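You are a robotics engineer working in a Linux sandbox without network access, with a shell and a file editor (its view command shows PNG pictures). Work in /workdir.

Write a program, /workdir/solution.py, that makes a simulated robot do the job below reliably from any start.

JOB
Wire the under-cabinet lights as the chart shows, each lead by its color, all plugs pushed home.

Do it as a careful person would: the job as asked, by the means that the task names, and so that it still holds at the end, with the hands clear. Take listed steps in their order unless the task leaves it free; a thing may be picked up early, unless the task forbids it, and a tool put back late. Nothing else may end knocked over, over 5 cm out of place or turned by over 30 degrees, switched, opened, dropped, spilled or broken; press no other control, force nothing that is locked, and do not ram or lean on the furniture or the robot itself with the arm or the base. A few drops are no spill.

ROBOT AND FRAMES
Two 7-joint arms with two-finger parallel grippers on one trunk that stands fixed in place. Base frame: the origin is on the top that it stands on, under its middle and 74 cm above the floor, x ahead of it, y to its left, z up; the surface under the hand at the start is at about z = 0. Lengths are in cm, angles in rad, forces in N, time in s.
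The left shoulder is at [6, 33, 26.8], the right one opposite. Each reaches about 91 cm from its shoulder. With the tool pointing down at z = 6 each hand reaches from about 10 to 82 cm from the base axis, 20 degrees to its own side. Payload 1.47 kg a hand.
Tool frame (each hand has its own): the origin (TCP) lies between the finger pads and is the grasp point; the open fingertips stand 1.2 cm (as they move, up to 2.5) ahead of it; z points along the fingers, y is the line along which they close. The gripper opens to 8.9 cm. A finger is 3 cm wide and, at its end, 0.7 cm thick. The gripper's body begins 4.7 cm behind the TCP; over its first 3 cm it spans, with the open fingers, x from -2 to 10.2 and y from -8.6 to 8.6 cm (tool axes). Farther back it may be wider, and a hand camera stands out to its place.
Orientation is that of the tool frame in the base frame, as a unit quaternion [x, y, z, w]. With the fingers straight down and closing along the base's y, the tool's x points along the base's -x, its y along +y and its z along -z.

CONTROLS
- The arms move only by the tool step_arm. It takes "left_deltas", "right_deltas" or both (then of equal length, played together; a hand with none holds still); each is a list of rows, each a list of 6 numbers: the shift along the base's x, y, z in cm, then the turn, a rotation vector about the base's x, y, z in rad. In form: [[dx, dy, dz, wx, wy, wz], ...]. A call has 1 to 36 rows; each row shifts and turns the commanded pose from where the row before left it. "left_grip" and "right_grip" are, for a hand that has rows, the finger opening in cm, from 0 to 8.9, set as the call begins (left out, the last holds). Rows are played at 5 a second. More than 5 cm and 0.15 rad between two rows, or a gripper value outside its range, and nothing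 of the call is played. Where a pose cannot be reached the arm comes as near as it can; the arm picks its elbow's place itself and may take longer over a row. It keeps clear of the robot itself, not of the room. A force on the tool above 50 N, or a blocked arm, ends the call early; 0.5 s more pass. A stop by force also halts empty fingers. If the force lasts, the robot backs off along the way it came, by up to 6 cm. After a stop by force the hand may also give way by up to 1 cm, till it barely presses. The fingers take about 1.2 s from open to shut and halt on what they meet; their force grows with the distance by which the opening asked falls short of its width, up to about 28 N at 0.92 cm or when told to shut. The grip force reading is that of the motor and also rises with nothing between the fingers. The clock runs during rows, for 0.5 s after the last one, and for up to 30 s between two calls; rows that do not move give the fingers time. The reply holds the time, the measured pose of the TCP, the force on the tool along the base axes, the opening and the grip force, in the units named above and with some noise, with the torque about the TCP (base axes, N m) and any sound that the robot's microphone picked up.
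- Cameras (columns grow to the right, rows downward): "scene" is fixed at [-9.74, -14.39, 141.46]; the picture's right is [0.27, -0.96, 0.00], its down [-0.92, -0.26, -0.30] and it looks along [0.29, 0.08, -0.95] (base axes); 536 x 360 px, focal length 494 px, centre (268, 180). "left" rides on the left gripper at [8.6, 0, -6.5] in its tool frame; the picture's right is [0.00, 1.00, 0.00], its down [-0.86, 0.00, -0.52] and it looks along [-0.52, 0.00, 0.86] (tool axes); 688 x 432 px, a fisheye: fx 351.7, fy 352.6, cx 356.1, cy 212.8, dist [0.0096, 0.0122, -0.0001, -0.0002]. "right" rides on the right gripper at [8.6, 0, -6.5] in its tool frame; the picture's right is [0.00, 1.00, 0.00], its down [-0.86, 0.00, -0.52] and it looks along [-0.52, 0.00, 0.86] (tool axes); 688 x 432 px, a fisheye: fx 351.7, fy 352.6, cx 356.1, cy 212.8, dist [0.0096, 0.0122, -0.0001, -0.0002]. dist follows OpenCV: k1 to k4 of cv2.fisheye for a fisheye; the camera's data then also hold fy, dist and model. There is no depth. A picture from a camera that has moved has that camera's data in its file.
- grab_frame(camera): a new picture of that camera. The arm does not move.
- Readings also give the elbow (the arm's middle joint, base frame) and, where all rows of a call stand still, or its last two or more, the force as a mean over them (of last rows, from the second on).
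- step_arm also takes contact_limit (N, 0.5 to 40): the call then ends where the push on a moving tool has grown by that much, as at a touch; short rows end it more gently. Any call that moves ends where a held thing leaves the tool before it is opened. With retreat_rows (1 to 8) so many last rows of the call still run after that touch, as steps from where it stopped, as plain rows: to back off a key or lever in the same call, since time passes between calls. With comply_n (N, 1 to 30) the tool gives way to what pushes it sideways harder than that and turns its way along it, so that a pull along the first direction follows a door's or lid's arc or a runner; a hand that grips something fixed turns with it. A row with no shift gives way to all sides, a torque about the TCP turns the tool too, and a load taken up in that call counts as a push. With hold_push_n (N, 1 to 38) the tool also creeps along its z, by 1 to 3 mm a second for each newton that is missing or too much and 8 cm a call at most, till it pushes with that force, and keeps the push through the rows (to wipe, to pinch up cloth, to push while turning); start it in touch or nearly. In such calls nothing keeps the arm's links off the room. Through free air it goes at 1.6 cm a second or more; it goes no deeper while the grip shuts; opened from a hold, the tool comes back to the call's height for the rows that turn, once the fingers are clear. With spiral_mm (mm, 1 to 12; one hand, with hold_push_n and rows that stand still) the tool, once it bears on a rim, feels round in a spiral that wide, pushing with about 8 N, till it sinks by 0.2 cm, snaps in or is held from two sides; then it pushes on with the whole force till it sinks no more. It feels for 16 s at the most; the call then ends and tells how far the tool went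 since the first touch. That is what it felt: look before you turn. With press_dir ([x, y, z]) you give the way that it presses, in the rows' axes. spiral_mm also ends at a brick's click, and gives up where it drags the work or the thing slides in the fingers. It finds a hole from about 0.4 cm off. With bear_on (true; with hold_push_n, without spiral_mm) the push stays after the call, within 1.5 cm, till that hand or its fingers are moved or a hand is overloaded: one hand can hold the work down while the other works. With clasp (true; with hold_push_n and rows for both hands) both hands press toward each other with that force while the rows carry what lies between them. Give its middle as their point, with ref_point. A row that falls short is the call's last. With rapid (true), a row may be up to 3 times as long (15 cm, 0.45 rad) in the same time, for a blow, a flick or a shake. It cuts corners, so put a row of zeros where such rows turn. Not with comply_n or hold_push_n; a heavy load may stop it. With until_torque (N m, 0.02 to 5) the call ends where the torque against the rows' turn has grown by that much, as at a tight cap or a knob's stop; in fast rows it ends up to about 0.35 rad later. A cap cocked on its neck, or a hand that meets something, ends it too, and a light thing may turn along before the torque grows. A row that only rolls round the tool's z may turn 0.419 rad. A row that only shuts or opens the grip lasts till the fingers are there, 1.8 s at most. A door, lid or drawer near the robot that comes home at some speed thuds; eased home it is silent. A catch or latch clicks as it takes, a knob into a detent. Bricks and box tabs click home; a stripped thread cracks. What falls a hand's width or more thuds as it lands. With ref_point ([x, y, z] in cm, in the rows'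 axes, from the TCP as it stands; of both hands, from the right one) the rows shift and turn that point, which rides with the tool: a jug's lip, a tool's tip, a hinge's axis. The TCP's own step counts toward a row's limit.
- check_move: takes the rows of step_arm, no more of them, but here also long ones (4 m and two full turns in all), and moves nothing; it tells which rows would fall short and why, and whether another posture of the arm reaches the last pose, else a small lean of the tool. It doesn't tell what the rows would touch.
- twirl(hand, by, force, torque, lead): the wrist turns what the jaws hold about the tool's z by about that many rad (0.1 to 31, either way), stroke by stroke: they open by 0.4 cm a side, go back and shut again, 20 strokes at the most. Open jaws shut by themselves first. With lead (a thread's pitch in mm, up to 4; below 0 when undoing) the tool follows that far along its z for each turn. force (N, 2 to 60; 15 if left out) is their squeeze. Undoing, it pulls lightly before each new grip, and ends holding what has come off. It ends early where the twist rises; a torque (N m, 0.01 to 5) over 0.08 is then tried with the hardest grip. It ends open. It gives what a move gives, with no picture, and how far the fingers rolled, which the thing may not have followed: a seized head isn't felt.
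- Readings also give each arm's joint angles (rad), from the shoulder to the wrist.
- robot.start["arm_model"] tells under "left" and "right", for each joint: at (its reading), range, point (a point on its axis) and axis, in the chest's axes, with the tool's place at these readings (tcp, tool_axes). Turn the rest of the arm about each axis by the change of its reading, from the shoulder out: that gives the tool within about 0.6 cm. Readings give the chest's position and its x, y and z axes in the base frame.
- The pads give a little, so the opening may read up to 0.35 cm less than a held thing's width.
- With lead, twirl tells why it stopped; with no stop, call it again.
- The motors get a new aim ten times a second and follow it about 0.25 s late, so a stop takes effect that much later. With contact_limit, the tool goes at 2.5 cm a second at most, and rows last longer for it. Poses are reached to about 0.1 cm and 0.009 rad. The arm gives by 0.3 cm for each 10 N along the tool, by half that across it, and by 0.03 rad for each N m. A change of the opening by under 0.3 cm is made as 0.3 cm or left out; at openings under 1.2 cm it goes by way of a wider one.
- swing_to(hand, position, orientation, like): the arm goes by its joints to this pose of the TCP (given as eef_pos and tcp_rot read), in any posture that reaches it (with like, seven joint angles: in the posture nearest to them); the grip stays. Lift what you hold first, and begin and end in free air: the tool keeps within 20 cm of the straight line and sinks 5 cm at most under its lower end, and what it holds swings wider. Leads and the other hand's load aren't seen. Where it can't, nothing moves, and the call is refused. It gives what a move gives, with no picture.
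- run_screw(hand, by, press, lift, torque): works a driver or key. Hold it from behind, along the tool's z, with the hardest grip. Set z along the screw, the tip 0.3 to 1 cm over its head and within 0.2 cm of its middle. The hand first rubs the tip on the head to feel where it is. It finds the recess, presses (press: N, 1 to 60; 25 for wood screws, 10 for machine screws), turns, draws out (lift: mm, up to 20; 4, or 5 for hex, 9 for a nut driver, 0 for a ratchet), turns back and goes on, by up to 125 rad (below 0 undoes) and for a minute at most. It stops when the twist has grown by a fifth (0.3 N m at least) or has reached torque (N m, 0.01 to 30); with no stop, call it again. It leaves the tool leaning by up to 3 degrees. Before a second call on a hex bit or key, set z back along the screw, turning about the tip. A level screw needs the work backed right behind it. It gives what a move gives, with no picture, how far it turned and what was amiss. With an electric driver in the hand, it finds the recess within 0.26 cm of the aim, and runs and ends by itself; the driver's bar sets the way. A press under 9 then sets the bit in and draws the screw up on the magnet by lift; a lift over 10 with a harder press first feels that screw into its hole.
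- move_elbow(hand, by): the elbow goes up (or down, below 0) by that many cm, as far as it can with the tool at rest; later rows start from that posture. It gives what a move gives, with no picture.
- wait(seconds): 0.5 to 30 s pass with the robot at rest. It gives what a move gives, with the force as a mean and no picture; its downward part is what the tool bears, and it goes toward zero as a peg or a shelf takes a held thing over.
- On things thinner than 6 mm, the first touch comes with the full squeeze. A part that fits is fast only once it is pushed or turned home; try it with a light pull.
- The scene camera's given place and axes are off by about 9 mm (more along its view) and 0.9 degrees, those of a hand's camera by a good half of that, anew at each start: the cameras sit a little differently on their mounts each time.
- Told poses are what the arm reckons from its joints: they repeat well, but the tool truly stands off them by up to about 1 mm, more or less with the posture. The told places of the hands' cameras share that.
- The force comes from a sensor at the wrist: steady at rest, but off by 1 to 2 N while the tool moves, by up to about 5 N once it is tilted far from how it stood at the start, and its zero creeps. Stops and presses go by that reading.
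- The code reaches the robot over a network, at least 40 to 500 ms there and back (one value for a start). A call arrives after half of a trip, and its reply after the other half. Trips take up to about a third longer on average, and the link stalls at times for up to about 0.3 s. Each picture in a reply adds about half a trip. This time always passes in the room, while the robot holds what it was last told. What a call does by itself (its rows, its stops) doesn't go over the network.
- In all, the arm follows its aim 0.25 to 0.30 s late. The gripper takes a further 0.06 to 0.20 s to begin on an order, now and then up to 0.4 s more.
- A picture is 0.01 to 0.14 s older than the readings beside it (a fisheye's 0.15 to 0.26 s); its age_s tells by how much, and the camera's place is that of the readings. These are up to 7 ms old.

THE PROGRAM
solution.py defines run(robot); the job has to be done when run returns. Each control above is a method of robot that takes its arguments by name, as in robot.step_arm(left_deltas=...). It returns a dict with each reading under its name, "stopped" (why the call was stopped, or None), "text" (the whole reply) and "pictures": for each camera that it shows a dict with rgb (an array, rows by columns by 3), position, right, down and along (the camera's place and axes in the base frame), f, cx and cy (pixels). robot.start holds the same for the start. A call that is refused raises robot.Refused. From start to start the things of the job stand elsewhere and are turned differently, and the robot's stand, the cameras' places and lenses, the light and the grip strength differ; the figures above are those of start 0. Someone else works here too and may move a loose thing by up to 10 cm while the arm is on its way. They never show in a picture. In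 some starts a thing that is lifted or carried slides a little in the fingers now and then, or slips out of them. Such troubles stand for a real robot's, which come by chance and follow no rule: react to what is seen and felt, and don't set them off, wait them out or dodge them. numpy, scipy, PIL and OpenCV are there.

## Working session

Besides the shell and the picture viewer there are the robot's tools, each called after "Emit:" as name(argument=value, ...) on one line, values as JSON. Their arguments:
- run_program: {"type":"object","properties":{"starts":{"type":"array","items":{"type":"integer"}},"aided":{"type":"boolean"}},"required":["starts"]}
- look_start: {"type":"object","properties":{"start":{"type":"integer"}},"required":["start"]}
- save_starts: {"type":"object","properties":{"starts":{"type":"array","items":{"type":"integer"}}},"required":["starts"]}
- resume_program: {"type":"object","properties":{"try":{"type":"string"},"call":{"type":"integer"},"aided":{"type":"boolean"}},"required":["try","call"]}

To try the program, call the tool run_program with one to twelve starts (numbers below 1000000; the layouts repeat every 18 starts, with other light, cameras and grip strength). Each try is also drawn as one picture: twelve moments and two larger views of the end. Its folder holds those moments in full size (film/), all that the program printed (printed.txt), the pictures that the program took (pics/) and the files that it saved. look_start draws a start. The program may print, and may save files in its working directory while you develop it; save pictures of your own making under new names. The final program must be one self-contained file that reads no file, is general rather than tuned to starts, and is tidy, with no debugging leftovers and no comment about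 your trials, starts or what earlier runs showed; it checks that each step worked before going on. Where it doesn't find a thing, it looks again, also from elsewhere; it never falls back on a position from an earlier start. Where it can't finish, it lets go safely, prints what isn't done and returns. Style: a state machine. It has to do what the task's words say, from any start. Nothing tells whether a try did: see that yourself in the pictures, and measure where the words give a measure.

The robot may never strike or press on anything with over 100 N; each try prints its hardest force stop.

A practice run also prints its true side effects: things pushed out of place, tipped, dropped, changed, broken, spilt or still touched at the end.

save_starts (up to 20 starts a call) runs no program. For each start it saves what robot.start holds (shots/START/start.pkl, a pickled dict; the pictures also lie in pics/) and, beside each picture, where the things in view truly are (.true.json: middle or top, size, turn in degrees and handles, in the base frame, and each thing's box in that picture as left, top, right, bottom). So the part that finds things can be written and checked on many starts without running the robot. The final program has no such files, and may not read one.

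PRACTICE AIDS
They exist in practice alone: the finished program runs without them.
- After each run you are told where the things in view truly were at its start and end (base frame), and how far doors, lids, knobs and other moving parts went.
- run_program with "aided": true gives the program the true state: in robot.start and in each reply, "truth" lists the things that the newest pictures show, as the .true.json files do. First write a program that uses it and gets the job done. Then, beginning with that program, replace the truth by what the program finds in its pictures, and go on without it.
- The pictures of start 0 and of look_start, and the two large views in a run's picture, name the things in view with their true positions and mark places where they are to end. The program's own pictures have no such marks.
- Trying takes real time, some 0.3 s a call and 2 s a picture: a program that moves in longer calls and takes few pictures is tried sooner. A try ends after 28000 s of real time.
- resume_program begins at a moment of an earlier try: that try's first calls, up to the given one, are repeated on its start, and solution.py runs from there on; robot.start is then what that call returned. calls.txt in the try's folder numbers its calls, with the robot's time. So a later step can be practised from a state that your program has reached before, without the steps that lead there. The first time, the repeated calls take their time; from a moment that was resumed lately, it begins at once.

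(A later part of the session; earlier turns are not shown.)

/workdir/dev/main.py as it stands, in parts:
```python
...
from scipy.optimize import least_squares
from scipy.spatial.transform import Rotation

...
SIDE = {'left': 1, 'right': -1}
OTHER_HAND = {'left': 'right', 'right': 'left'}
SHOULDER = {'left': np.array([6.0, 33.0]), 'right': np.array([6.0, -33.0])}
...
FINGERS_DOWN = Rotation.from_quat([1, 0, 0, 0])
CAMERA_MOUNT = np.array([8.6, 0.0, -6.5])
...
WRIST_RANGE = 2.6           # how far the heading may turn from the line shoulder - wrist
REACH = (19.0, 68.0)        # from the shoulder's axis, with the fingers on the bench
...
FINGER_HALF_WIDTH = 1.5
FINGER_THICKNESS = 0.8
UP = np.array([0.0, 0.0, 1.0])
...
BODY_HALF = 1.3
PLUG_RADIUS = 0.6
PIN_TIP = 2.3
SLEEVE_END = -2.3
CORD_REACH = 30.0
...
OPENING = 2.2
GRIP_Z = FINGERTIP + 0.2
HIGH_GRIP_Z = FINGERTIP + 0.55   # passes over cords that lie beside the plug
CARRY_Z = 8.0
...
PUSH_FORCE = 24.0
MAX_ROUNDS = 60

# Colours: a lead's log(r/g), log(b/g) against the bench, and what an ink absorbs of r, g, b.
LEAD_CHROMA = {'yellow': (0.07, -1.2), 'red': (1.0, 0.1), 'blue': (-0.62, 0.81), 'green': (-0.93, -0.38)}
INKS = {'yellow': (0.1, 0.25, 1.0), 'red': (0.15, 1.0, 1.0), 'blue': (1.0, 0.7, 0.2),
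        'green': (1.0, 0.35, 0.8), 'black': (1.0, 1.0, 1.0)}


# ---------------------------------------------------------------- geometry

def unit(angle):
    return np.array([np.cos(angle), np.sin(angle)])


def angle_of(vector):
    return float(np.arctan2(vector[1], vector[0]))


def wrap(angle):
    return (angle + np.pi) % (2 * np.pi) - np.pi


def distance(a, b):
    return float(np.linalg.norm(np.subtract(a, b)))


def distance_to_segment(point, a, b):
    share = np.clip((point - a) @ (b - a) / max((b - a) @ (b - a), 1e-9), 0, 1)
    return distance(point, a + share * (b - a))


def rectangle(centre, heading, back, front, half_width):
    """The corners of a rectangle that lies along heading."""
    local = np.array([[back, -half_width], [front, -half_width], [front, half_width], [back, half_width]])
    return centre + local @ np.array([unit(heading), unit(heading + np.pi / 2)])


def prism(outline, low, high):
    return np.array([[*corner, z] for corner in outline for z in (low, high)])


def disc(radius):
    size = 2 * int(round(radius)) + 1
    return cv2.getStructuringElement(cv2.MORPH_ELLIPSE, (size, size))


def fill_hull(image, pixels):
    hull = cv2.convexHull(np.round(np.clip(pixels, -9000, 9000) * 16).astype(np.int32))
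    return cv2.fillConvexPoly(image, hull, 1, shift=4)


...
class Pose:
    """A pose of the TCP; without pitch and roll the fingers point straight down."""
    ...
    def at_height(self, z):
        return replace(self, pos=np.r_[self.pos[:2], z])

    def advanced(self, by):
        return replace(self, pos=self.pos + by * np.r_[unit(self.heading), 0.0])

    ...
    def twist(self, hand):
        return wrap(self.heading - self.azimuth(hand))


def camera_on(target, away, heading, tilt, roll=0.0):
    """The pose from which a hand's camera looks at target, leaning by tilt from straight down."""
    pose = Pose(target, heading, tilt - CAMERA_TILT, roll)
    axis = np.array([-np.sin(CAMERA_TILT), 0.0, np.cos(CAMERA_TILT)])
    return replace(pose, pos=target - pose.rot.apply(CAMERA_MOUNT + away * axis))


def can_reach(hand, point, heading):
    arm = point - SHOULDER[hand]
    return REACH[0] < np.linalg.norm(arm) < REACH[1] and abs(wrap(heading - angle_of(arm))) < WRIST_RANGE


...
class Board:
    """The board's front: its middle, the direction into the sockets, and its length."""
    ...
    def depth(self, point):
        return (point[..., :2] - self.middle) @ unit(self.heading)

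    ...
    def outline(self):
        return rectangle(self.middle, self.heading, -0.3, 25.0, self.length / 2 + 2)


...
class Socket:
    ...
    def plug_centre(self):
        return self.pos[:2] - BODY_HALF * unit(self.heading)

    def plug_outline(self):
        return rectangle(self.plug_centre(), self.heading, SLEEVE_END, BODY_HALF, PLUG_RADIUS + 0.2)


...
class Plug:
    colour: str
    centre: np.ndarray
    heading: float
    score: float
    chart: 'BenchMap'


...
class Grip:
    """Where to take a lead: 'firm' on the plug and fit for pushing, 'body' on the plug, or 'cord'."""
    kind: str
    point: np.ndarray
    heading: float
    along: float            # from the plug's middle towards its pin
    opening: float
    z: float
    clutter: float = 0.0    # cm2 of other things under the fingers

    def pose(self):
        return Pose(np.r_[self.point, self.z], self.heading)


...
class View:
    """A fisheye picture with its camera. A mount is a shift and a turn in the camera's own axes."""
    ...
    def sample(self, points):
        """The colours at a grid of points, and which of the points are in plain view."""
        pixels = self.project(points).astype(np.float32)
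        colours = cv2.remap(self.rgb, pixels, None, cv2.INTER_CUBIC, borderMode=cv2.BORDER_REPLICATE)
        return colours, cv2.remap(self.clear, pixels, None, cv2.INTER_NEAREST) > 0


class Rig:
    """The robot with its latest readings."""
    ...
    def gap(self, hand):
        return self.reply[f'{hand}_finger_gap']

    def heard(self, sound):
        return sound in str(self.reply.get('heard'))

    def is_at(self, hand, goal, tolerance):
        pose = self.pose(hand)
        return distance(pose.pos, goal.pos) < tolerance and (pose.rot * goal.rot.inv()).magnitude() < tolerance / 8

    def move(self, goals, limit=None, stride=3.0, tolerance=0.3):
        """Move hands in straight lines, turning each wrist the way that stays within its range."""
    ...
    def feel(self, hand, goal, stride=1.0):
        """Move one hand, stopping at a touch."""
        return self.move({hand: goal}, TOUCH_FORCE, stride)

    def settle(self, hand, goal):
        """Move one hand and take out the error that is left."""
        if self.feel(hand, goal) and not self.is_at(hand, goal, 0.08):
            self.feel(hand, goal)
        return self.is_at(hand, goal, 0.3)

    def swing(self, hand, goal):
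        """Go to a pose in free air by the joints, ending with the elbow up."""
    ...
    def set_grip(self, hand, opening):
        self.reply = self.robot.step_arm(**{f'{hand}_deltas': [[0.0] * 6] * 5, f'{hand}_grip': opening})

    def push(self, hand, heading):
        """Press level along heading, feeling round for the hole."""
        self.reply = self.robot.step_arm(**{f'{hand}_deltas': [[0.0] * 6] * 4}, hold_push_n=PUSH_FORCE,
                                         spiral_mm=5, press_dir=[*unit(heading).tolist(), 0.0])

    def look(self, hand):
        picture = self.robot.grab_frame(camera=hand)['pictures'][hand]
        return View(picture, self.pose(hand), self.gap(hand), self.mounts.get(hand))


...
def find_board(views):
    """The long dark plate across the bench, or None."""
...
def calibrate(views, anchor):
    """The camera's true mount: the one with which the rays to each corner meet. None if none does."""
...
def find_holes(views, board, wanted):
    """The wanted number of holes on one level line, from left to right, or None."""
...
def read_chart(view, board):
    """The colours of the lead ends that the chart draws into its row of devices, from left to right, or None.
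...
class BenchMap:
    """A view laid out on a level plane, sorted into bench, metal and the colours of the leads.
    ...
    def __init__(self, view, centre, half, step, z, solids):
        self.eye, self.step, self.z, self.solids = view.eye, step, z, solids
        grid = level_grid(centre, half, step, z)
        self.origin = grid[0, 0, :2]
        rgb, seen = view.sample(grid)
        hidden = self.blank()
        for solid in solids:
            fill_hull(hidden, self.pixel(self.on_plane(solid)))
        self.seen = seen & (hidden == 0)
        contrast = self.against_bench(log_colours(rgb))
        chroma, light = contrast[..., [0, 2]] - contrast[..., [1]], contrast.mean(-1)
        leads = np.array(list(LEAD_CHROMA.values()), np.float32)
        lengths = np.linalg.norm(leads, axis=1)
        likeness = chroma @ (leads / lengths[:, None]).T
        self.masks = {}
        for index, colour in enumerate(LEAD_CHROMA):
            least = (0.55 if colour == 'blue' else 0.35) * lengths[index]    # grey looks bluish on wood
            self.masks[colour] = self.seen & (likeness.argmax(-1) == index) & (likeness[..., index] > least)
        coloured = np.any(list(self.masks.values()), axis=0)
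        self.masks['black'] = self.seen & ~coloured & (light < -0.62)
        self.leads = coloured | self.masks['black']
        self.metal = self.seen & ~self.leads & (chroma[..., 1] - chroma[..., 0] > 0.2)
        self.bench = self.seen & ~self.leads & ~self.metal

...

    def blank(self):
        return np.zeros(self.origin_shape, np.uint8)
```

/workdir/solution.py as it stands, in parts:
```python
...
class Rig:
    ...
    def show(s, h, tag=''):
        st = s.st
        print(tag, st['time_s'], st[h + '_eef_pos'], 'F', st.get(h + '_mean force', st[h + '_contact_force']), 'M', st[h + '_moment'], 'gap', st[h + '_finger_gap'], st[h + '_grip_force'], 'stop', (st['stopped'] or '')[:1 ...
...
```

```bash
cd /workdir; python - <<'E'
src=open('dev/main.py').read()
src=src[:src.index("    def blank(self):")]
src=src.replace("    chart: 'BenchMap'\n","    map: 'BenchMap'\n")
src=src.replace("from scipy.spatial.transform import Rotation","from scipy.spatial import ConvexHull\nfrom scipy.spatial.transform import Rotation")
src=src.replace("""        self.origin = grid[0, 0, :2]
        rgb, seen = view.sample(grid)
        hidden = self.blank()
        for solid in solids:
            fill_hull(hidden, self.pixel(self.on_plane(solid)))
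        self.seen = seen & (hidden == 0)
""","""        self.origin, self.shape = grid[0, 0, :2], grid.shape[:2]
        rgb, seen = view.sample(grid)
        self.seen = seen & ~self.draw(self.on_plane(solid) for solid in solids)
""")
src=src.replace("""    clutter: float = 0.0    # cm2 of other things under the fingers
""","""    cost: float             # how poor a choice it is
""")
src+='''    def pixel(self, points):
        return ((points[..., :2] - self.origin) / self.step)[..., ::-1]

    def on_plane(self, points):
        """Where points above or below the plane appear on it."""
        return self.eye[:2] + (points - self.eye)[:, :2] * (self.eye[2] - self.z) / (self.eye[2] - points[:, 2:])

    def draw(self, shapes):
        image = np.zeros(self.shape, np.uint8)
        for shape in shapes:
            fill_hull(image, self.pixel(shape))
        return image > 0

    def lookup(self, image, points):
        pixels = self.pixel(points).reshape(1, -1, 2).astype(np.float32)
        return cv2.remap(image, pixels, None, cv2.INTER_LINEAR).reshape(points.shape[:-1])

    def grown(self, mask, by):
        return cv2.dilate(mask.astype(np.uint8), disc(by / self.step)) > 0

    def silhouette(self, centre, heading, back, front, half_width, half_height=0.0):
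        box = prism(rectangle(centre, heading, back, front, half_width), self.z - half_height, self.z + half_height)
        return self.on_plane(box)

    def template(self, centre, heading, reach):
        """The weights with which own colour, bench and metal speak for a plug that lies so."""
        span = np.arange(-reach, reach + 1) * self.step
        points = centre + np.dstack(np.meshgrid(span, span, indexing='ij'))

        def outside(*box):
            sides = ConvexHull(self.silhouette(centre, heading, *box)).equations
            return np.max([points @ side[:2] + side[2] for side in sides], axis=0)

        def within(beyond, margin=0.0):
            return np.clip(0.5 + (margin - beyond) / self.step, 0, 1)

        to_body = outside(-BODY_HALF, BODY_HALF, PLUG_RADIUS - 0.02, PLUG_RADIUS - 0.1)
        to_tail = outside(SLEEVE_END - 1.0, 0.0, 0.24)
        body = within(to_body)
        tail = within(to_tail) * (1 - body)
        pin = within(outside(0.0, PIN_TIP, 0.26)) * (1 - body)
        rim = within(to_body, 0.5) * (1 - body) * (1 - within(to_tail, 0.2)) * (1 - pin)
        body, tail, pin, rim = (part / part.sum() for part in (body, tail, pin, rim))
        return np.dstack([body + 0.25 * tail - 0.2 * pin - 0.8 * rim, -body - 0.25 * tail - 0.1 * pin,
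                          0.2 * pin]).astype(np.float32)

    def fit(self, colour, near, radius, headings):
        """The plug of this colour that best explains the map round near."""
        reach, play = int(3.4 / self.step), int(radius / self.step)
        layers = np.dstack([self.masks[colour], self.bench, self.metal]).astype(np.float32)
        patch = cv2.getRectSubPix(layers, (2 * (reach + play) + 1,) * 2, tuple(self.pixel(near)))
        fits = []
        for heading in headings:
            match = cv2.matchTemplate(patch, self.template(near, heading, reach), cv2.TM_CCORR)
            shift = (np.array(np.unravel_index(match.argmax(), match.shape)) - play) * self.step
            fits.append(Plug(colour, near + shift, heading, float(match.max()), self))
        return max(fits, key=lambda plug: plug.score)

    def find_plugs(self, colour):
        """The plugs of this colour, the clearest first."""
        fill = cv2.GaussianBlur(self.masks[colour].astype(np.float32), (0, 0), 0.45 / self.step)
        peaks = np.argwhere((fill > 0.5) & (fill == cv2.dilate(fill, np.ones((int(1.5 / self.step),) * 2))))
        spots = []
        for spot in self.origin + self.step * peaks[np.argsort(-fill[tuple(peaks.T)])]:
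            if len(spots) < 6 and all(distance(spot, other) > 1.0 for other in spots):
                spots.append(spot)
        rough = [self.fit(colour, spot, 1.3, np.arange(24) * np.pi / 12) for spot in spots]
        plugs = [self.fit(colour, plug.centre, 0.4, plug.heading + np.linspace(-0.18, 0.18, 13)) for plug in rough]
        return distinct(plug for plug in plugs if plug.score > PLUG_SCORE)

    def trace_cord(self, plug):
        """Points along the cord behind a plug: (point, heading towards the plug, distance from its middle)."""
        own = self.masks[plug.colour]
        evidence = cv2.GaussianBlur((own + 0.4 * (self.leads & ~own)).astype(np.float32), (0, 0), 0.12 / self.step)
        point, heading, cord = plug.centre + SLEEVE_END * unit(plug.heading), plug.heading, []
        turns = np.linspace(-0.4, 0.4, 17)
        for along in np.arange(SLEEVE_END - 0.5, -12, -0.5):
            ahead = point - unit(heading + turns).T[:, None] * np.linspace(0.3, 1.4, 6)[:, None]
            support = self.lookup(evidence, ahead).mean(1) - 0.3 * turns ** 2
            if support.max() < 0.25:
                break
            heading += turns[support.argmax()]
            point = point - 0.5 * unit(heading)
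            cord.append((point, heading, along))
        return cord

    def obstacles(self, plug, cord):
        """What is in the fingers' way, apart from this plug and its cord: all of it, and the tall part of it."""
        own = self.draw([self.silhouette(plug.centre, plug.heading, -BODY_HALF - 0.25, BODY_HALF + 0.25, 0.82, 0.6),
                         rectangle(plug.centre, plug.heading, SLEEVE_END - 0.3, PIN_TIP + 0.4, 0.6),
                         *(rectangle(point, heading, -0.6, 0.6, 0.5) for point, heading, _ in cord)])
        thick = self.grown(~self.grown(~(self.leads & ~own), 0.4), 0.4)
        top = self.draw([rectangle(plug.centre, plug.heading, -BODY_HALF, BODY_HALF, 0.3)])
        foreign = self.leads & ~self.masks[plug.colour]
        across = foreign & self.grown(~self.grown(~foreign, 0.1) & top, 1.8)
        tall = thick | across | (self.metal & self.grown(thick, 1.1) & ~own) | self.draw(self.solids)
        return tall | (self.leads & ~own), tall

    def grips(self, plug):
        """All ways to take a plug or its cord, with the area of other things under the fingers in their cost."""
        cord = self.trace_cord(plug)
        everything, tall = self.obstacles(plug, cord)
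        clutter = {GRIP_Z: everything + 0.1 * ~self.seen, HIGH_GRIP_Z: tall + 0.1 * ~self.seen + 0.02 * everything}
        grips = [Grip(kind, plug.centre + along * unit(plug.heading), plug.heading, along, opening, z, cost)
                 for kind, along, opening, z, cost in PLUG_GRIPS]
        grips += [Grip('cord', point, heading, along, 1.4, GRIP_Z - 0.05, 1.6 - 0.04 * along)
                  for point, heading, along in cord[1:]]
        for grip in grips:
            reach = FINGER_HALF_WIDTH + 0.1
            under = self.draw([rectangle(grip.point, grip.heading, -reach, reach, grip.opening / 2 + FINGER_THICKNESS)])
            grip.cost += CLUTTER_COST * clutter[max(grip.z, GRIP_Z)][under].sum() * self.step ** 2
        return grips

    def room(self, plug):
        """The distance to the nearest other thing from every point of the map."""
        everything, _ = self.obstacles(plug, self.trace_cord(plug))
        return self.step * cv2.distanceTransform((self.seen & ~everything).astype(np.uint8), cv2.DIST_L2, 5)


def distinct(plugs):
    """The clearest of the sightings of each plug, the clearest plug first."""
    kept = []
    for plug in sorted(plugs, key=lambda sighting: -sighting.score):
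        if all(distance(plug.centre, other.centre) > 1.1 for other in kept):
            kept.append(plug)
    return kept


# ---------------------------------------------------------------- the job

class Wiring:
    """The state machine. Each state does one step, checks it, and returns the next state."""

    def __init__(self, robot):
        self.rig = Rig(robot)
        self.board = None
        self.colours = None         # what the chart asks for, socket by socket
        self.sockets = []
        self.rounds = 0
        self.misses = 0             # surveys in a row that showed no loose plug
        self.failures = []          # where grips went wrong
        self.hand = self.plug = self.socket = self.grip = None
        self.holding = False
        self.pushes = 0
        self.trouble = None

    def run(self):
        state = self.get_ready
        while state is not None:
            try:
                state = state()
            except self.rig.robot.Refused as refusal:
                self.trouble = f'a move was refused ({refusal})'
                state = None if state == self.finish else self.finish
        self.report()

    def give_up(self, trouble):
        self.trouble = trouble
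        return self.finish

    def report(self):
        missing = [f'{socket.colour} in socket {number}' for number, socket in enumerate(self.sockets, 1)
                   if not socket.filled]
        if self.sockets and not missing:
            print(f'All {len(self.sockets)} plugs are home.')
        else:
            print(f'Not done: {", ".join(missing) or "no lead is plugged in"}; {self.trouble}.')

    # -------- helpers

    @staticmethod
    def parked(hand):
        return Pose(np.array([30.0, 56.0 * SIDE[hand], 26.0]), 0.0)

    def look_from(self, hand, pose):
        """A picture from this pose or as near as the arm gets, with the other hand out of the way."""
        goals = {hand: pose}
        other = OTHER_HAND[hand]
        if not self.rig.is_at(other, self.parked(other), 2.0):
            goals[other] = self.parked(other)
        self.rig.move(goals)
        return self.rig.look(hand)

    def look_with_both(self, target, spread, away, heading, tilt):
        aside = spread * np.r_[unit(heading + np.pi / 2), 0.0]
        goals = {hand: camera_on(target + side * aside, away, heading, tilt) for hand, side in SIDE.items()}
        if not self.rig.move(goals, tolerance=1.0):
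            for hand, goal in goals.items():
                if not self.rig.is_at(hand, goal, 1.0):
                    self.rig.swing(hand, goal)
        return [self.rig.look(hand) for hand in SIDE]

    def look_forward(self, hand, target, away, tilt):
        """A picture of target from the robot's side, as square to the board as the wrist allows."""
        for turn in np.arange(np.pi, 2.0, -0.1):
            pose = camera_on(target, away, self.board.heading - SIDE[hand] * turn, tilt)
            if 0 < -SIDE[hand] * pose.twist(hand) < WRIST_RANGE:
                break
        return self.look_from(hand, pose)

    def overview(self, variant):
        """Both hands' pictures of the bench before the board; the variants look from different places."""
        back, spread, away = ((14, 17, 33), (20, 25, 36), (10, 12, 30), (24, 15, 42))[variant % 4]
        return self.look_with_both(self.board.point(-back, 0.0, 0.0), spread, away, self.board.heading, 0.34)

    def bench_map(self, view, centre, half, step, z=PLUG_RADIUS, without=None):
        solids = [prism(self.board.outline(), 0.0, self.sockets[0].pos[2] + 1.6)]
        solids += [prism(socket.plug_outline(), socket.pos[2] - 0.8, socket.pos[2] + 0.7)
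                   for socket in self.sockets if socket.filled and socket is not without]
        return BenchMap(view, centre, half, step, z, solids)

    def open_sockets(self, colour):
        return [socket for socket in self.sockets if socket.colour == colour and not socket.filled]

    def hover(self, hand, point, heading, height):
        """The pose that shows point ahead of the fingers, raised where it would crowd the shoulder."""
        for height in height + np.arange(12):
            spot = point + (0.32 * height - CAMERA_MOUNT[0]) * unit(heading)
            if distance(spot, SHOULDER[hand]) > REACH[0]:
                break
        return Pose(np.r_[spot, height + CAMERA_MOUNT[2]], heading)

    def best_grip(self, plug, socket, hands):
        """The cheapest (hand, grip) for a plug, or None. Only a hand that reaches the socket has firm grips."""
        options = []
        for grip, hand in product(plug.map.grips(plug), hands):
            cost = grip.cost + 0.4 * sum(distance(grip.point, spot) < 0.7 for spot in self.failures)
            cost += 0.003 * sum(abs(distance(p, SHOULDER[hand]) - 38) for p in (grip.point, socket.pos[:2]))
            kind = 'body' if grip.kind == 'firm' else grip.kind
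            if can_reach(hand, grip.point, grip.heading):
                if can_reach(hand, socket.plug_centre(), socket.heading):
                    options.append((hand, replace(grip, cost=cost)))
                else:
                    options.append((hand, replace(grip, kind=kind, cost=cost + 1.0)))
            elif can_reach(hand, grip.point, grip.heading + np.pi):
                options.append((hand, replace(grip, kind=kind, flip=np.pi, cost=cost + 1.2)))
        return min(options, key=lambda option: option[1].cost, default=None)

    def covering(self, plug, socket, loose):
        """How many other loose plugs the cord would roughly come to lie on once this plug is home."""
        path = [socket.plug_centre(), socket.plug_centre() - 7 * unit(socket.heading),
                plug.centre - 14 * unit(plug.heading)]
        gaps = [min(distance_to_segment(other.centre, a, b) for a, b in zip(path, path[1:]))
                for other in loose if other is not plug]
        return sum(np.clip((4.5 - gap) / 2.5, 0, 1) for gap in gaps)

    def free_place(self, start, least_travel):
        """The pose in which to leave the held lead: plug in the open, facing the board. None if there is none."""
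        grip, bench = self.grip, self.plug.map
        room = bench.room(self.plug)
        anchors = [socket.pos[:2] for socket in self.sockets if socket.colour == self.plug.colour and socket.filled]
        ideal = self.socket.pos[:2] - 10 * unit(self.board.heading)
        places = []
        for travel, course in product(np.arange(least_travel, 15, 1.5), np.arange(24) * np.pi / 12):
            point = start + travel * unit(course)
            if grip.kind != 'cord':
                headings = self.board.heading + np.array([0.0, 0.8, -0.8, 1.6, -1.6])
            else:       # a plug trails behind a pulled cord
                headings = [course + np.pi] if abs(wrap(course + np.pi - grip.heading)) < 1.3 else []
            for heading in headings:
                centre = point - grip.along * unit(heading)
                if (can_reach(self.hand, point, heading + grip.flip) and self.board.depth(centre) < -5.5
                        and all(distance(centre, anchor) < CORD_REACH for anchor in anchors)):
                    spine = centre + np.linspace(-2.5, PIN_TIP, 5)[:, None] * unit(heading)
                    merit = (min(bench.lookup(room, spine).min(), 3.0) - 0.03 * travel - 0.04 * distance(centre, ideal)
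                             - 0.4 * abs(wrap(heading - self.board.heading)))
                    places.append((merit, Pose(np.r_[point, grip.z], heading + grip.flip)))
        return max(places, key=lambda place: place[0], default=(0, None))[1]

    def holds_plug(self):
        return 1.0 < self.rig.gap(self.hand) < 1.5

    def before_socket(self, gap):
        """The pose that holds the tip of the pin so far before the socket."""
        point = self.socket.pos[:2] - (gap + PIN_TIP - self.grip.along) * unit(self.socket.heading)
        return Pose(np.r_[point, self.socket.pos[2] + self.grip.z - PLUG_RADIUS], self.socket.heading)

    def let_go(self):
        """Open the fingers and lift the hand straight out."""
        self.rig.set_grip(self.hand, max(self.rig.gap(self.hand) + 0.6, self.grip.opening))
        self.holding = False
        self.rig.move({self.hand: self.rig.pose(self.hand).at_height(CARRY_Z + 3)}, stride=1.5)

    def find_seated(self, view, socket):
        """How far the socket's plug stands out from home in this view; None if it does not show."""
        bench = self.bench_map(view, socket.plug_centre(), (9, 9), 0.06, socket.pos[2], without=socket)
        plug = bench.fit(socket.colour, socket.plug_centre(), 1.2, [socket.heading])
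        return float((socket.plug_centre() - plug.centre) @ unit(socket.heading)) if plug.score > 0.3 else None

    # -------- states: getting to know the work

    def get_ready(self):
        for hand in SIDE:
            self.rig.set_grip(hand, OPENING)
        arrived = [self.rig.swing(hand, self.parked(hand)) for hand in SIDE]
        for hand, there in zip(SIDE, arrived):
            if not there and not self.rig.swing(hand, self.parked(hand)):
                return self.give_up(f'the {hand} arm is blocked')
        return self.locate_board

    def locate_board(self):
        for x, spread, away in ((40, 20, 42), (32, 24, 46), (46, 16, 44)):
            self.board = find_board(self.look_with_both(np.array([x, 0.0, 0.0]), spread, away, 0.0, 0.2))
            if self.board is not None:
                return self.calibrate_cameras
        return self.give_up('the board is not to be seen')

    def calibrate_cameras(self):
        for (hand, side), left in product(SIDE.items(), (18, 8, 26)):
            if self.rig.mounts.get(hand) is None:
                anchor = self.board.point(0.0, side * left, 3.0)
                views = [self.look_from(hand, camera_on(anchor, away, self.board.heading - side * turn, tilt,
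                                                        side * roll))
                         for away, turn, tilt, roll in CALIBRATION_VIEWS]
                self.rig.mounts[hand] = calibrate(views, anchor)
        if any(mount is None for mount in self.rig.mounts.values()):
            return self.give_up('the cameras could not be calibrated')
        return self.study_chart

    def study_chart(self):
        hand = 'left' if self.board.middle[1] < 0 else 'right'
        for left, z, away in ((0, 14, 38), (0, 17, 32), (-5, 12, 42), (5, 18, 42)):
            view = self.look_forward(hand, self.board.point(25.0, SIDE[hand] * left, z), away, 1.1)
            self.colours = read_chart(view, self.board)
            if self.colours is not None:
                return self.locate_sockets
        return self.give_up('the chart could not be read')

    def locate_sockets(self):
        views = []
        for away, tilt, offset in ((18, 1.0, 0.0), (15, 0.95, 0.04), (21, 1.1, -0.04)):
            for (hand, side), share in product(SIDE.items(), (0.03, 0.16, 0.29, 0.42)):
                target = self.board.point(0.0, side * (share + offset) * self.board.length, 3.5)
                views.append(self.look_forward(hand, target, away, tilt))
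            holes = find_holes(views, self.board, len(self.colours))
            if holes is not None:
                middle = holes.mean(0)
                axis = np.linalg.svd((holes - middle)[:, :2])[2][0]
                heading = wrap(2 * angle_of(axis) + np.pi) / 2
                front = middle[:2] + ((self.board.middle - middle[:2]) @ axis) * axis
                self.board = Board(front, heading, self.board.length)
                self.sockets = [Socket(self.board.point(0.0, self.board.left(hole), middle[2]), heading, colour)
                                for hole, colour in zip(holes, self.colours)]
                return self.survey
        return self.give_up('the sockets that the chart shows were not found')

    # -------- states: one plug

    def survey(self):
        """Choose the loose plug that is easiest to take and whose cord will cover the fewest others."""
        if all(socket.filled for socket in self.sockets):
            return self.inspect
        self.rounds += 1
        if self.rounds > MAX_ROUNDS or self.misses > 5:
            return self.give_up('the plugs that are left could not be found or taken')
        near = 9.0
        far = self.board.middle[0] + 4
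        maps = [self.bench_map(view, ((near + far) / 2, view.eye[1]), ((far - near) / 2, 42), 0.1)
                for view in self.overview(self.misses)]
        pairs = []
        for colour in dict.fromkeys(socket.colour for socket in self.sockets if not socket.filled):
            sockets = self.open_sockets(colour)
            plugs = distinct(plug for bench in maps for plug in bench.find_plugs(colour))[:len(sockets)]
            if len(plugs) < len(sockets):
                sockets = [min(sockets, key=lambda s: distance(s.pos[:2], plug.centre)) for plug in plugs]
            pairs += zip(sorted(plugs, key=lambda plug: -self.board.left(plug.centre)), sockets)
        plans = []
        for plug, socket in pairs:
            option = self.best_grip(plug, socket, SIDE)
            if option is not None:
                cost = (option[1].cost + 0.6 * self.covering(plug, socket, [p for p, _ in pairs])
                        + 0.01 * distance(plug.centre, socket.pos[:2]))
                plans.append((cost, plug, socket, *option))
        if not plans:
            self.misses += 1
            return self.survey
        _, self.plug, self.socket, self.hand, self.grip = min(plans, key=lambda plan: plan[0])
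        return self.approach

    def approach(self):
        """Look at the plug from close by, following it if it has moved, and settle the grip."""
        plug = self.plug
        for _ in range(3):
            point = (plug.centre + self.grip.point) / 2
            height = 16 + distance(plug.centre, self.grip.point)
            view = self.look_from(self.hand, self.hover(self.hand, point, self.grip.pose().heading, height))
            sightings = self.bench_map(view, point, (12, 12), 0.06).find_plugs(plug.colour)
            seen = min(sightings, key=lambda sighting: distance(sighting.centre, plug.centre), default=None)
            option = seen and distance(seen.centre, plug.centre) < 3 and self.best_grip(seen, self.socket, [self.hand])
            if not option:
                break
            self.grip = option[1]
            if distance(seen.centre, plug.centre) < 1.2 and abs(wrap(seen.heading - plug.heading)) < 0.5:
                self.misses = 0
                return self.grasp
            plug = seen
        self.misses += 1
        self.failures.append(self.grip.point)
        return self.survey

    def grasp(self):
        pose = self.grip.pose()
        if abs(self.rig.gap(self.hand) - self.grip.opening) > 0.15:
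            self.rig.set_grip(self.hand, self.grip.opening)
        if self.rig.settle(self.hand, pose.at_height(CARRY_Z - 1.5)) and self.rig.feel(self.hand, pose, 0.4):
            self.rig.set_grip(self.hand, 0.0)
            self.holding = 0.15 < self.rig.gap(self.hand) < 1.0 if self.grip.kind == 'cord' else self.holds_plug()
        if not self.holding:
            self.failures.append(self.grip.point)
            self.let_go()
            return self.survey
        self.pushes = 0
        return self.carry if self.grip.kind == 'firm' else self.pull_clear

    def carry(self):
        """Bring the plug before its socket and see that it still sits in the fingers as it was taken."""
        for pose in (self.rig.pose(self.hand), self.before_socket(3.0)):
            if not (self.rig.feel(self.hand, pose.at_height(CARRY_Z)) and self.holds_plug()):
                self.failures.append(self.grip.point)
                return self.put_down
        pose = self.rig.pose(self.hand)
        centre = pose.advanced(-self.grip.along).pos - (self.grip.z - PLUG_RADIUS) * UP
        bench = self.bench_map(self.rig.look(self.hand), centre[:2], (7, 7), 0.04, centre[2])
        held = bench.fit(self.plug.colour, centre[:2], 1.5, [pose.heading])
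        return self.push_home if distance(held.centre, centre[:2]) < 0.3 else self.put_down

    def push_home(self):
        """Push until the plug snaps in. Without a snap, a light pull tells whether it is fast."""
        self.pushes += 1
        if not (self.rig.feel(self.hand, self.before_socket(2.5))
                and self.rig.settle(self.hand, self.before_socket(0.45)) and self.holds_plug()):
            return self.put_down
        self.rig.push(self.hand, self.socket.heading)
        deep = self.rig.is_at(self.hand, self.before_socket(BODY_HALF - PIN_TIP), 0.9)
        if not (self.rig.heard('snap') and deep):
            if self.rig.feel(self.hand, self.before_socket(3.0), 0.1) or self.rig.heard('pop') or not deep:
                return self.carry if self.pushes < 2 and self.holds_plug() else self.put_down
            self.rig.push(self.hand, self.socket.heading)
        self.socket.filled = True
        self.let_go()
        return self.survey

    def pull_clear(self):
        """Draw the lead out from under whatever lies on it and leave its plug in the open."""
        pose = self.rig.pose(self.hand)
        if self.grip.kind == 'cord':
            place = self.free_place(pose.pos[:2], 5.0)
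            if place is not None:
                self.rig.feel(self.hand, place.at_height(GRIP_Z + 0.3))
            self.let_go()
            return self.survey
        away = np.sign(self.grip.along) * 3.0 * unit(self.grip.heading)
        if self.board.depth(pose.pos[:2] + away) < -3.0:
            self.rig.feel(self.hand, replace(pose, pos=pose.pos + np.r_[away, 0.3]))
        return self.put_down

    def put_down(self):
        """Lay the plug in a free place, to be taken afresh."""
        if self.rig.gap(self.hand) > 0.15:
            pose = self.rig.pose(self.hand)
            if self.board.depth(pose.pos) > -5.5:
                back = (self.board.depth(pose.pos) + 5.5) * np.r_[unit(self.board.heading), 0.0]
                self.rig.feel(self.hand, replace(pose, pos=pose.pos - back))
            pose = self.rig.pose(self.hand)
            place = self.free_place(pose.pos[:2], 0.0)
            if place is not None and self.rig.feel(self.hand, pose.at_height(CARRY_Z - 1.5)):
                self.rig.feel(self.hand, place.at_height(CARRY_Z - 1.5))
            self.rig.feel(self.hand, self.rig.pose(self.hand).at_height(self.grip.z + 0.1), 0.4)
        self.let_go()
        return self.survey

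    # -------- states: the end

    def inspect(self):
        """See that every plug stands as deep in its socket as it does when home."""
        self.rounds += 1
        views = self.overview(2)
        for socket in self.sockets:
            out = self.find_seated(min(views, key=lambda view: distance(view.eye, socket.pos)), socket)
            if out is None or out > 0.3:
                self.hand = min(SIDE, key=lambda hand: distance(SHOULDER[hand], socket.pos[:2]))
                pose = self.hover(self.hand, socket.plug_centre() - 4 * unit(socket.heading), socket.heading, 20)
                out = self.find_seated(self.look_from(self.hand, pose), socket)
            if out is None or out > 0.3:
                socket.filled = False
                self.socket = socket
                return self.survey if out is None or self.rounds > MAX_ROUNDS else self.reseat
        return self.finish

    def reseat(self):
        """Take hold of a plug that hangs in its socket and push it home."""
        self.grip = Grip('firm', self.socket.plug_centre(), self.socket.heading, -0.9, OPENING, GRIP_Z, 0.0)
        pose = self.before_socket(-0.5)
        self.rig.set_grip(self.hand, OPENING)
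        if self.rig.settle(self.hand, pose.at_height(CARRY_Z + 1)) and self.rig.feel(self.hand, pose, 0.4):
            self.rig.set_grip(self.hand, 0.0)
            if self.holds_plug():
                self.rig.push(self.hand, self.socket.heading)
        self.socket.filled = True       # until the next inspection says otherwise
        self.let_go()
        return self.survey

    def finish(self):
        if self.holding:
            self.rig.feel(self.hand, self.rig.pose(self.hand).at_height(self.grip.z + 0.1), 0.4)
            self.let_go()
        self.rig.move({hand: self.parked(hand) for hand in SIDE})
        return None


def run(robot):
    Wiring(robot).run()
'''
src=src.replace("""    def pose(self):
        return Pose(np.r_[self.point, self.z], self.heading)""","""    def pose(self):
        return Pose(np.r_[self.point, self.z], self.heading + self.flip)""")
src=src.replace("""    cost: float             # how poor a choice it is
""","""    cost: float             # how poor a choice it is
    flip: float = 0.0       # pi where the hand faces against the plug
""")
src=src.replace("""MAX_ROUNDS = 60
""","""MAX_ROUNDS = 60
PLUG_SCORE = 0.55           # the least match of a plug's outline; a perfect one is 1.45
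CLUTTER_COST = 6.0          # for each cm2 of other things under the fingers
PLUG_GRIPS = (              # kind, place along the plug, opening, height, cost
    ('firm', -0.6, OPENING, GRIP_Z, 0.0), ('firm', -0.6, 1.8, GRIP_Z, 0.1), ('firm', -1.0, 1.8, GRIP_Z, 0.2),
    ('firm', -1.4, 1.8, GRIP_Z, 0.4), ('firm', -0.7, 1.8, HIGH_GRIP_Z, 0.6), ('body', -2.0, 1.8, GRIP_Z, 1.2),
    ('body', 0.4, 1.8, GRIP_Z, 1.2), ('body', 1.2, 1.8, GRIP_Z, 1.25), ('body', 2.0, 1.8, GRIP_Z, 1.3),
    ('body', -1.8, 1.8, HIGH_GRIP_Z, 1.5), ('body', 1.8, 1.8, HIGH_GRIP_Z, 1.5))
CALIBRATION_VIEWS = (       # distance, turn of the hand, tilt, roll
    (30, 1.2, 0.15, 0.0), (28, 0.0, 0.3, 0.0), (27, 0.4, 0.6, 0.3), (30, 0.8, 0.15, -0.35),
    (26, 1.5, 0.65, 0.0), (30, 2.0, 0.2, 0.35), (28, 2.4, 0.6, -0.2))
""")
open('dev/main.py','w').write(src)
E
cat > dev/appendix.py <<'E'


# ======== development harness (not part of the final program) ========
import pickle as _pickle, time as _time, traceback as _tb
np.set_printoptions(precision=2, suppress=True, linewidth=200)
_LOG = []
class _Rec:
    def __init__(s, robot):
        s._r = robot; s.start = robot.start; s.Refused = robot.Refused; s.n = 0
    def __getattr__(s, name):
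        f = getattr(s._r, name)
        def call(**kw):
            s.n += 1
            try: r = f(**kw)
            except s.Refused as e:
                _LOG.append(('refused', s.n, name, str(e))); print('   refused', name, str(e)[:150]); raise
            q = {k: v for k, v in r.items() if k != 'pictures'}
            q['pictures'] = {c: {k: v for k, v in p.items() if k != 'rgb'} for c, p in (r.get('pictures') or {}).items()}
            _LOG.append(('call', s.n, name, kw, q))
            return r
        return call
_STATES = 'get_ready locate_board calibrate_cameras study_chart locate_sockets survey approach grasp carry push_home pull_clear put_down inspect reseat finish'.split()
def _snapshot(w):
    d = dict(w.__dict__); d.pop('rig'); d['mounts'] = dict(w.rig.mounts)
    def plain(o):
        if hasattr(o, '__dataclass_fields__'): return {k: plain(v) for k, v in o.__dict__.items() if k != 'map'}
        if isinstance(o, (list, tuple)): return [plain(v) for v in o]
        if isinstance(o, dict): return {k: plain(v) for k, v in o.items()}
        return o
    return plain(d)
def _wrap(name):
    f = getattr(Wiring, name)
    def g(self):
        n0 = self.rig.robot.n; t = _time.process_time()
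        nxt = f(self)
        _LOG.append(('state', name, n0, self.rig.robot.n, nxt.__name__ if nxt else None, _snapshot(self), _time.process_time() - t))
        return nxt
    g.__name__ = name
    setattr(Wiring, name, g)
for _n in _STATES:
    if hasattr(Wiring, _n): _wrap(_n)
def run(robot):
    try:
        Wiring(_Rec(robot)).run()
    except Exception:
        print(_tb.format_exc()[-900:])
    finally:
        _pickle.dump(_LOG, open('log.pkl', 'wb'))
        print(''.join({'survey': ' S', 'approach': 'a', 'grasp': 'g', 'carry': 'c', 'push_home': 'P', 'pull_clear': 'L', 'put_down': 'D', 'inspect': ' I', 'reseat': 'R'}.get(e[1], '.') for e in _LOG if e[0] == 'state'))
E
cat > dev/build.sh <<'E'
#!/bin/sh
cd /workdir; cat dev/main.py dev/appendix.py > solution.py; python -c "import ast;ast.parse(open('solution.py').read())"
E
chmod +x dev/build.sh; dev/build.sh; wc -l dev/main.py
cat > dev/t1.py <<'E'
import sys,pickle,time; sys.path.insert(0,'dev')
from main import *
np.set_printoptions(precision=2, suppress=True, linewidth=200)
F=pickle.load(open('dev/fix1.pkl','rb'))
def mk(e,fix):
    a=(Rotation.from_quat(e['quat'])*FINGERS_DOWN.inv()).as_euler('ZYX')
    return View(e['pic'],Pose(e['pos'],*a),e['gap'],fix)
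for s,yc,xf in ((3,2,42.4),(6,-8,42.4),(10,-3,37.4)):
    log=pickle.load(open(f'runs/004_start{s}/log.pkl','rb'))
    b=Board(np.array([xf+.7,yc+.5]),0.01,76)
    print(s,find_board([mk(e,None) for e in log if e['name']=='over']))
    t=time.time();print([read_chart(mk(e,F[s,e['hand']]),b) for e in log if e['name']=='chart'],time.time()-t)
    t=time.time();H=find_holes([mk(e,F[s,e['hand']]) for e in log if e['name'].startswith('sock')],b,10);print(None if H is None else (H-[xf,yc,0]).T,time.time()-t)
    t=time.time();print(calibrate([mk(e,None) for e in log if e['name'].startswith('cal') and e['hand']=='left'],np.array([xf,yc+20,3.])),F[s,'left'],time.time()-t)
log=pickle.load(open(f'runs/007_start3/log.pkl','rb'))
w=Wiring.__new__(Wiring); w.board=Board(np.array([42.4,2.]),0.,76); w.sockets=[Socket(np.array([42.4,34.5,3.27]),0,'yellow')]
for e in log:
    if e['name'] in('over','above0'):
        v=mk(e,F[3,'left']); t=time.time()
        m=w.bench_map(v,(28,15),(18,42),.1) if e['name']=='over' else w.bench_map(v,e['pos'][:2]+[3,0],(12,12),.06)
        for c in INKS:
            for p in m.find_plugs(c):
                T=min((t for t in e['truth'] if t['name']==c+' plug'),key=lambda t:distance(t['centre'][:2],p.centre),default=None)
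                g=min(m.grips(p),key=lambda g:g.cost)
                print(e['name'],c,round(p.score,2),p.centre,T and (p.centre-T['centre'][:2],round(np.degrees(wrap(p.heading-np.radians(T['yaw']+90))),1)),g.kind,g.along,round(g.cost,2))
        print(time.time()-t)
E
python dev/t1.py
```

```text
1072 dev/main.py
3 None
[('yellow', 'black', 'black', 'yellow', 'blue', 'red', 'red', 'blue', 'green', 'green')] 0.05655074119567871
None 0.5135955810546875
[ 0.1   0.09  0.27 -0.01  0.01  0.  ] [ 0.11  0.06  0.27 -0.01  0.01  0.  ] 0.4270517826080322
6 None
[('yellow', 'black', 'black', 'yellow', 'blue', 'red', 'red', 'blue', 'green', 'green')] 0.05660390853881836
None 0.5046203136444092
[-0.16 -0.79  1.26  0.    0.   -0.  ] [-0.15 -0.8   1.27  0.    0.   -0.  ] 0.4475233554840088
10 None
[('yellow', 'black', 'black', 'yellow', 'blue', 'red', 'red', 'blue', 'green', 'green')] 0.05381131172180176
None 0.48914170265197754
[ 0.11 -0.03 -1.27 -0.    0.01 -0.01] [ 0.08 -0.02 -1.36 -0.    0.01 -0.01] 0.3974003791809082
over yellow 1.24 [36.  29.2] (array([-0.1,  0. ]), np.float64(0.2)) firm -0.6 0.0
over yellow 1.2 [34.  34.9] (array([-0.1,  0. ]), np.float64(1.9)) firm -0.6 0.0
over red 1.2 [32.4  2.8] (array([-0.1, -0.1]), np.float64(0.1)) firm -0.6 0.0
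over red 1.14 [30.6 -2.9] (array([-0.1, -0.2]), np.float64(0.0)) firm -0.6 0.0
over blue 1.19 [ 34.4 -14.7] (array([ 0. , -0.4]), np.float64(-2.2)) firm -0.6 0.0
over blue 1.19 [36.2 -8.8] (array([ 0. , -0.3]), np.float64(-0.4)) firm -0.6 0.0
over green 1.22 [ 37.  -21.8] (array([ 0.1, -0.4]), np.float64(0.2)) firm -0.6 0.2
0.6195249557495117
above0 yellow 0.93 [28.57 27.68] (array([-7.53, -1.52]), np.float64(-113.4)) firm -0.6 0.0
above0 red 1.05 [32.71  2.66] (array([ 0.21, -0.24]), np.float64(-2.8)) firm -0.6 0.09
above0 black 1.27 [26.47 15.62] (array([-0.03,  0.02]), np.float64(0.2)) firm -0.6 0.0
above0 black 1.16 [26.59  9.92] (array([-0.01, -0.08]), np.float64(0.2)) firm -0.6 0.0
0.538400411605835
above0 yellow 1.34 [36.03 29.14] (array([-0.07, -0.06]), np.float64(0.2)) firm -0.6 0.0
above0 yellow 1.28 [33.99 34.9 ] (array([-0.11,  0.  ]), np.float64(0.2)) firm -0.6 0.0
above0 black 0.8 [40.71 21.58] (array([-0.39, -2.92]), np.float64(23.6)) firm -0.7 0.62
above0 black 0.73 [34.83 20.38] (array([-6.27, -4.12]), np.float64(90.0)) firm -0.6 0.0
0.5233914852142334
```

```bash
cd /workdir; python - <<'E'
src=open('dev/main.py').read()
src=src.replace("""        self.seen = seen & ~self.draw(self.on_plane(solid) for solid in solids)
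""","""        self.seen = np.pad((seen & ~self.draw(self.on_plane(solid) for solid in solids))[1:-1, 1:-1], 1)
""")
open('dev/main.py','w').write(src)
E
dev/build.sh
```

```text
(no output)
```

Emit:
run_program(starts=[3,0], aided=true)

```text
start 3: the program ran to its end; ended at 153 s after 86 calls; force stops 0; side effects: none; picture: runs/009_start3/film.png
truly, at the start (base frame, cm): yellow lead middle [24.3, 28.2, 0.3]; yellow plug middle [34.1, 34.9, 0.6], turned -70.0 degrees; yellow plug middle [36.1, 29.2, 0.6], turned -70.0 degrees; black lead middle [15.6, 9.7, 0.3]; black plug middle [26.5, 15.6, 0.6], turned -70.0 degrees; black plug middle [26.6, 10.0, 0.6], turned -70.0 degrees; red lead middle [20.5, 2.6, 0.4]; red plug middle [32.5, 2.9, 0.6], turned -97.0 degrees; red plug middle [30.7, -2.7, 0.6], turned -105.0 degrees; blue lead middle [24.5, -8.0, 0.3]; blue plug middle [36.2, -8.5, 0.6], turned -108.0 degrees; blue plug middle [34.4, -14.3, 0.6], turned -108.0 degrees; green lead middle [25.9, -25.4, 0.3]; green plug middle [36.9, -21.4, 0.6], turned -85.0 degrees; green plug middle [37.5, -27.4, 0.6], turned -85.0 degrees; wiring chart middle [70.9, 2.0, 13.3], turned -90.0 degrees
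truly, at the end (base frame, cm): yellow lead middle [24.3, 28.2, 0.3]; yellow plug middle [34.1, 34.9, 0.6], turned -70.0 degrees; yellow plug middle [36.1, 29.2, 0.6], turned -70.0 degrees; black lead middle [15.6, 9.7, 0.3]; black plug middle [26.5, 15.6, 0.6], turned -70.0 degrees; black plug middle [26.6, 10.0, 0.6], turned -70.0 degrees; red lead middle [20.5, 2.6, 0.4]; red plug middle [32.5, 2.9, 0.6], turned -97.0 degrees; red plug middle [30.7, -2.7, 0.6], turned -105.0 degrees; blue lead middle [24.5, -8.0, 0.3]; blue plug middle [36.2, -8.5, 0.6], turned -108.0 degrees; blue plug middle [34.4, -14.3, 0.6], turned -108.0 degrees; green lead middle [25.9, -25.4, 0.3]; green plug middle [36.9, -21.4, 0.6], turned -85.0 degrees; green plug middle [37.5, -27.4, 0.6], turned -85.0 degrees
Not done: no lead is plugged in; the sockets that the chart shows were not found.
......

start 0: the program ran to its end; ended at 157 s after 92 calls; force stops 0; side effects: none; picture: runs/009_start0/film.png
truly, at the start (base frame, cm): yellow lead middle [18.8, 20.0, 0.3]; yellow plug middle [30.6, 20.7, 0.6], turned -101.0 degrees; yellow plug middle [29.4, 14.8, 0.6], turned -101.0 degrees; black lead middle [14.0, -2.3, 0.3]; black plug middle [25.7, -0.5, 0.6], turned -96.0 degrees; black plug middle [25.1, -6.4, 0.6], turned -96.0 degrees; red lead middle [23.0, -10.3, 0.3]; red plug middle [34.7, -9.1, 0.6], turned -99.0 degrees; red plug middle [33.8, -15.0, 0.6], turned -99.0 degrees; blue lead middle [19.9, -21.6, 0.3]; blue plug middle [31.7, -20.3, 0.6], turned -98.0 degrees; blue plug middle [30.8, -26.2, 0.6], turned -98.0 degrees; green lead middle [26.6, -37.7, 0.3]; green plug middle [37.6, -33.5, 0.6], turned -84.0 degrees; green plug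 middle [38.3, -39.5, 0.6], turned -84.0 degrees; wiring chart middle [71.8, -9.5, 13.3], turned -90.0 degrees
truly, at the end (base frame, cm): yellow lead middle [18.8, 20.0, 0.3]; yellow plug middle [30.6, 20.7, 0.6], turned -101.0 degrees; yellow plug middle [29.4, 14.8, 0.6], turned -101.0 degrees; black lead middle [14.0, -2.3, 0.3]; black plug middle [25.7, -0.5, 0.6], turned -96.0 degrees; black plug middle [25.1, -6.4, 0.6], turned -96.0 degrees; red lead middle [23.0, -10.3, 0.3]; red plug middle [34.7, -9.1, 0.6], turned -99.0 degrees; red plug middle [33.8, -15.0, 0.6], turned -99.0 degrees; blue lead middle [19.9, -21.6, 0.3]; blue plug middle [31.7, -20.3, 0.6], turned -98.0 degrees; blue plug middle [30.8, -26.2, 0.6], turned -98.0 degrees; green lead middle [26.6, -37.7, 0.3]; green plug middle [37.6, -33.5, 0.6], turned -84.0 degrees; green plug middle [38.3, -39.5, 0.6], turned -84.0 degrees
Not done: no lead is plugged in; the sockets that the chart shows were not found.
......
```

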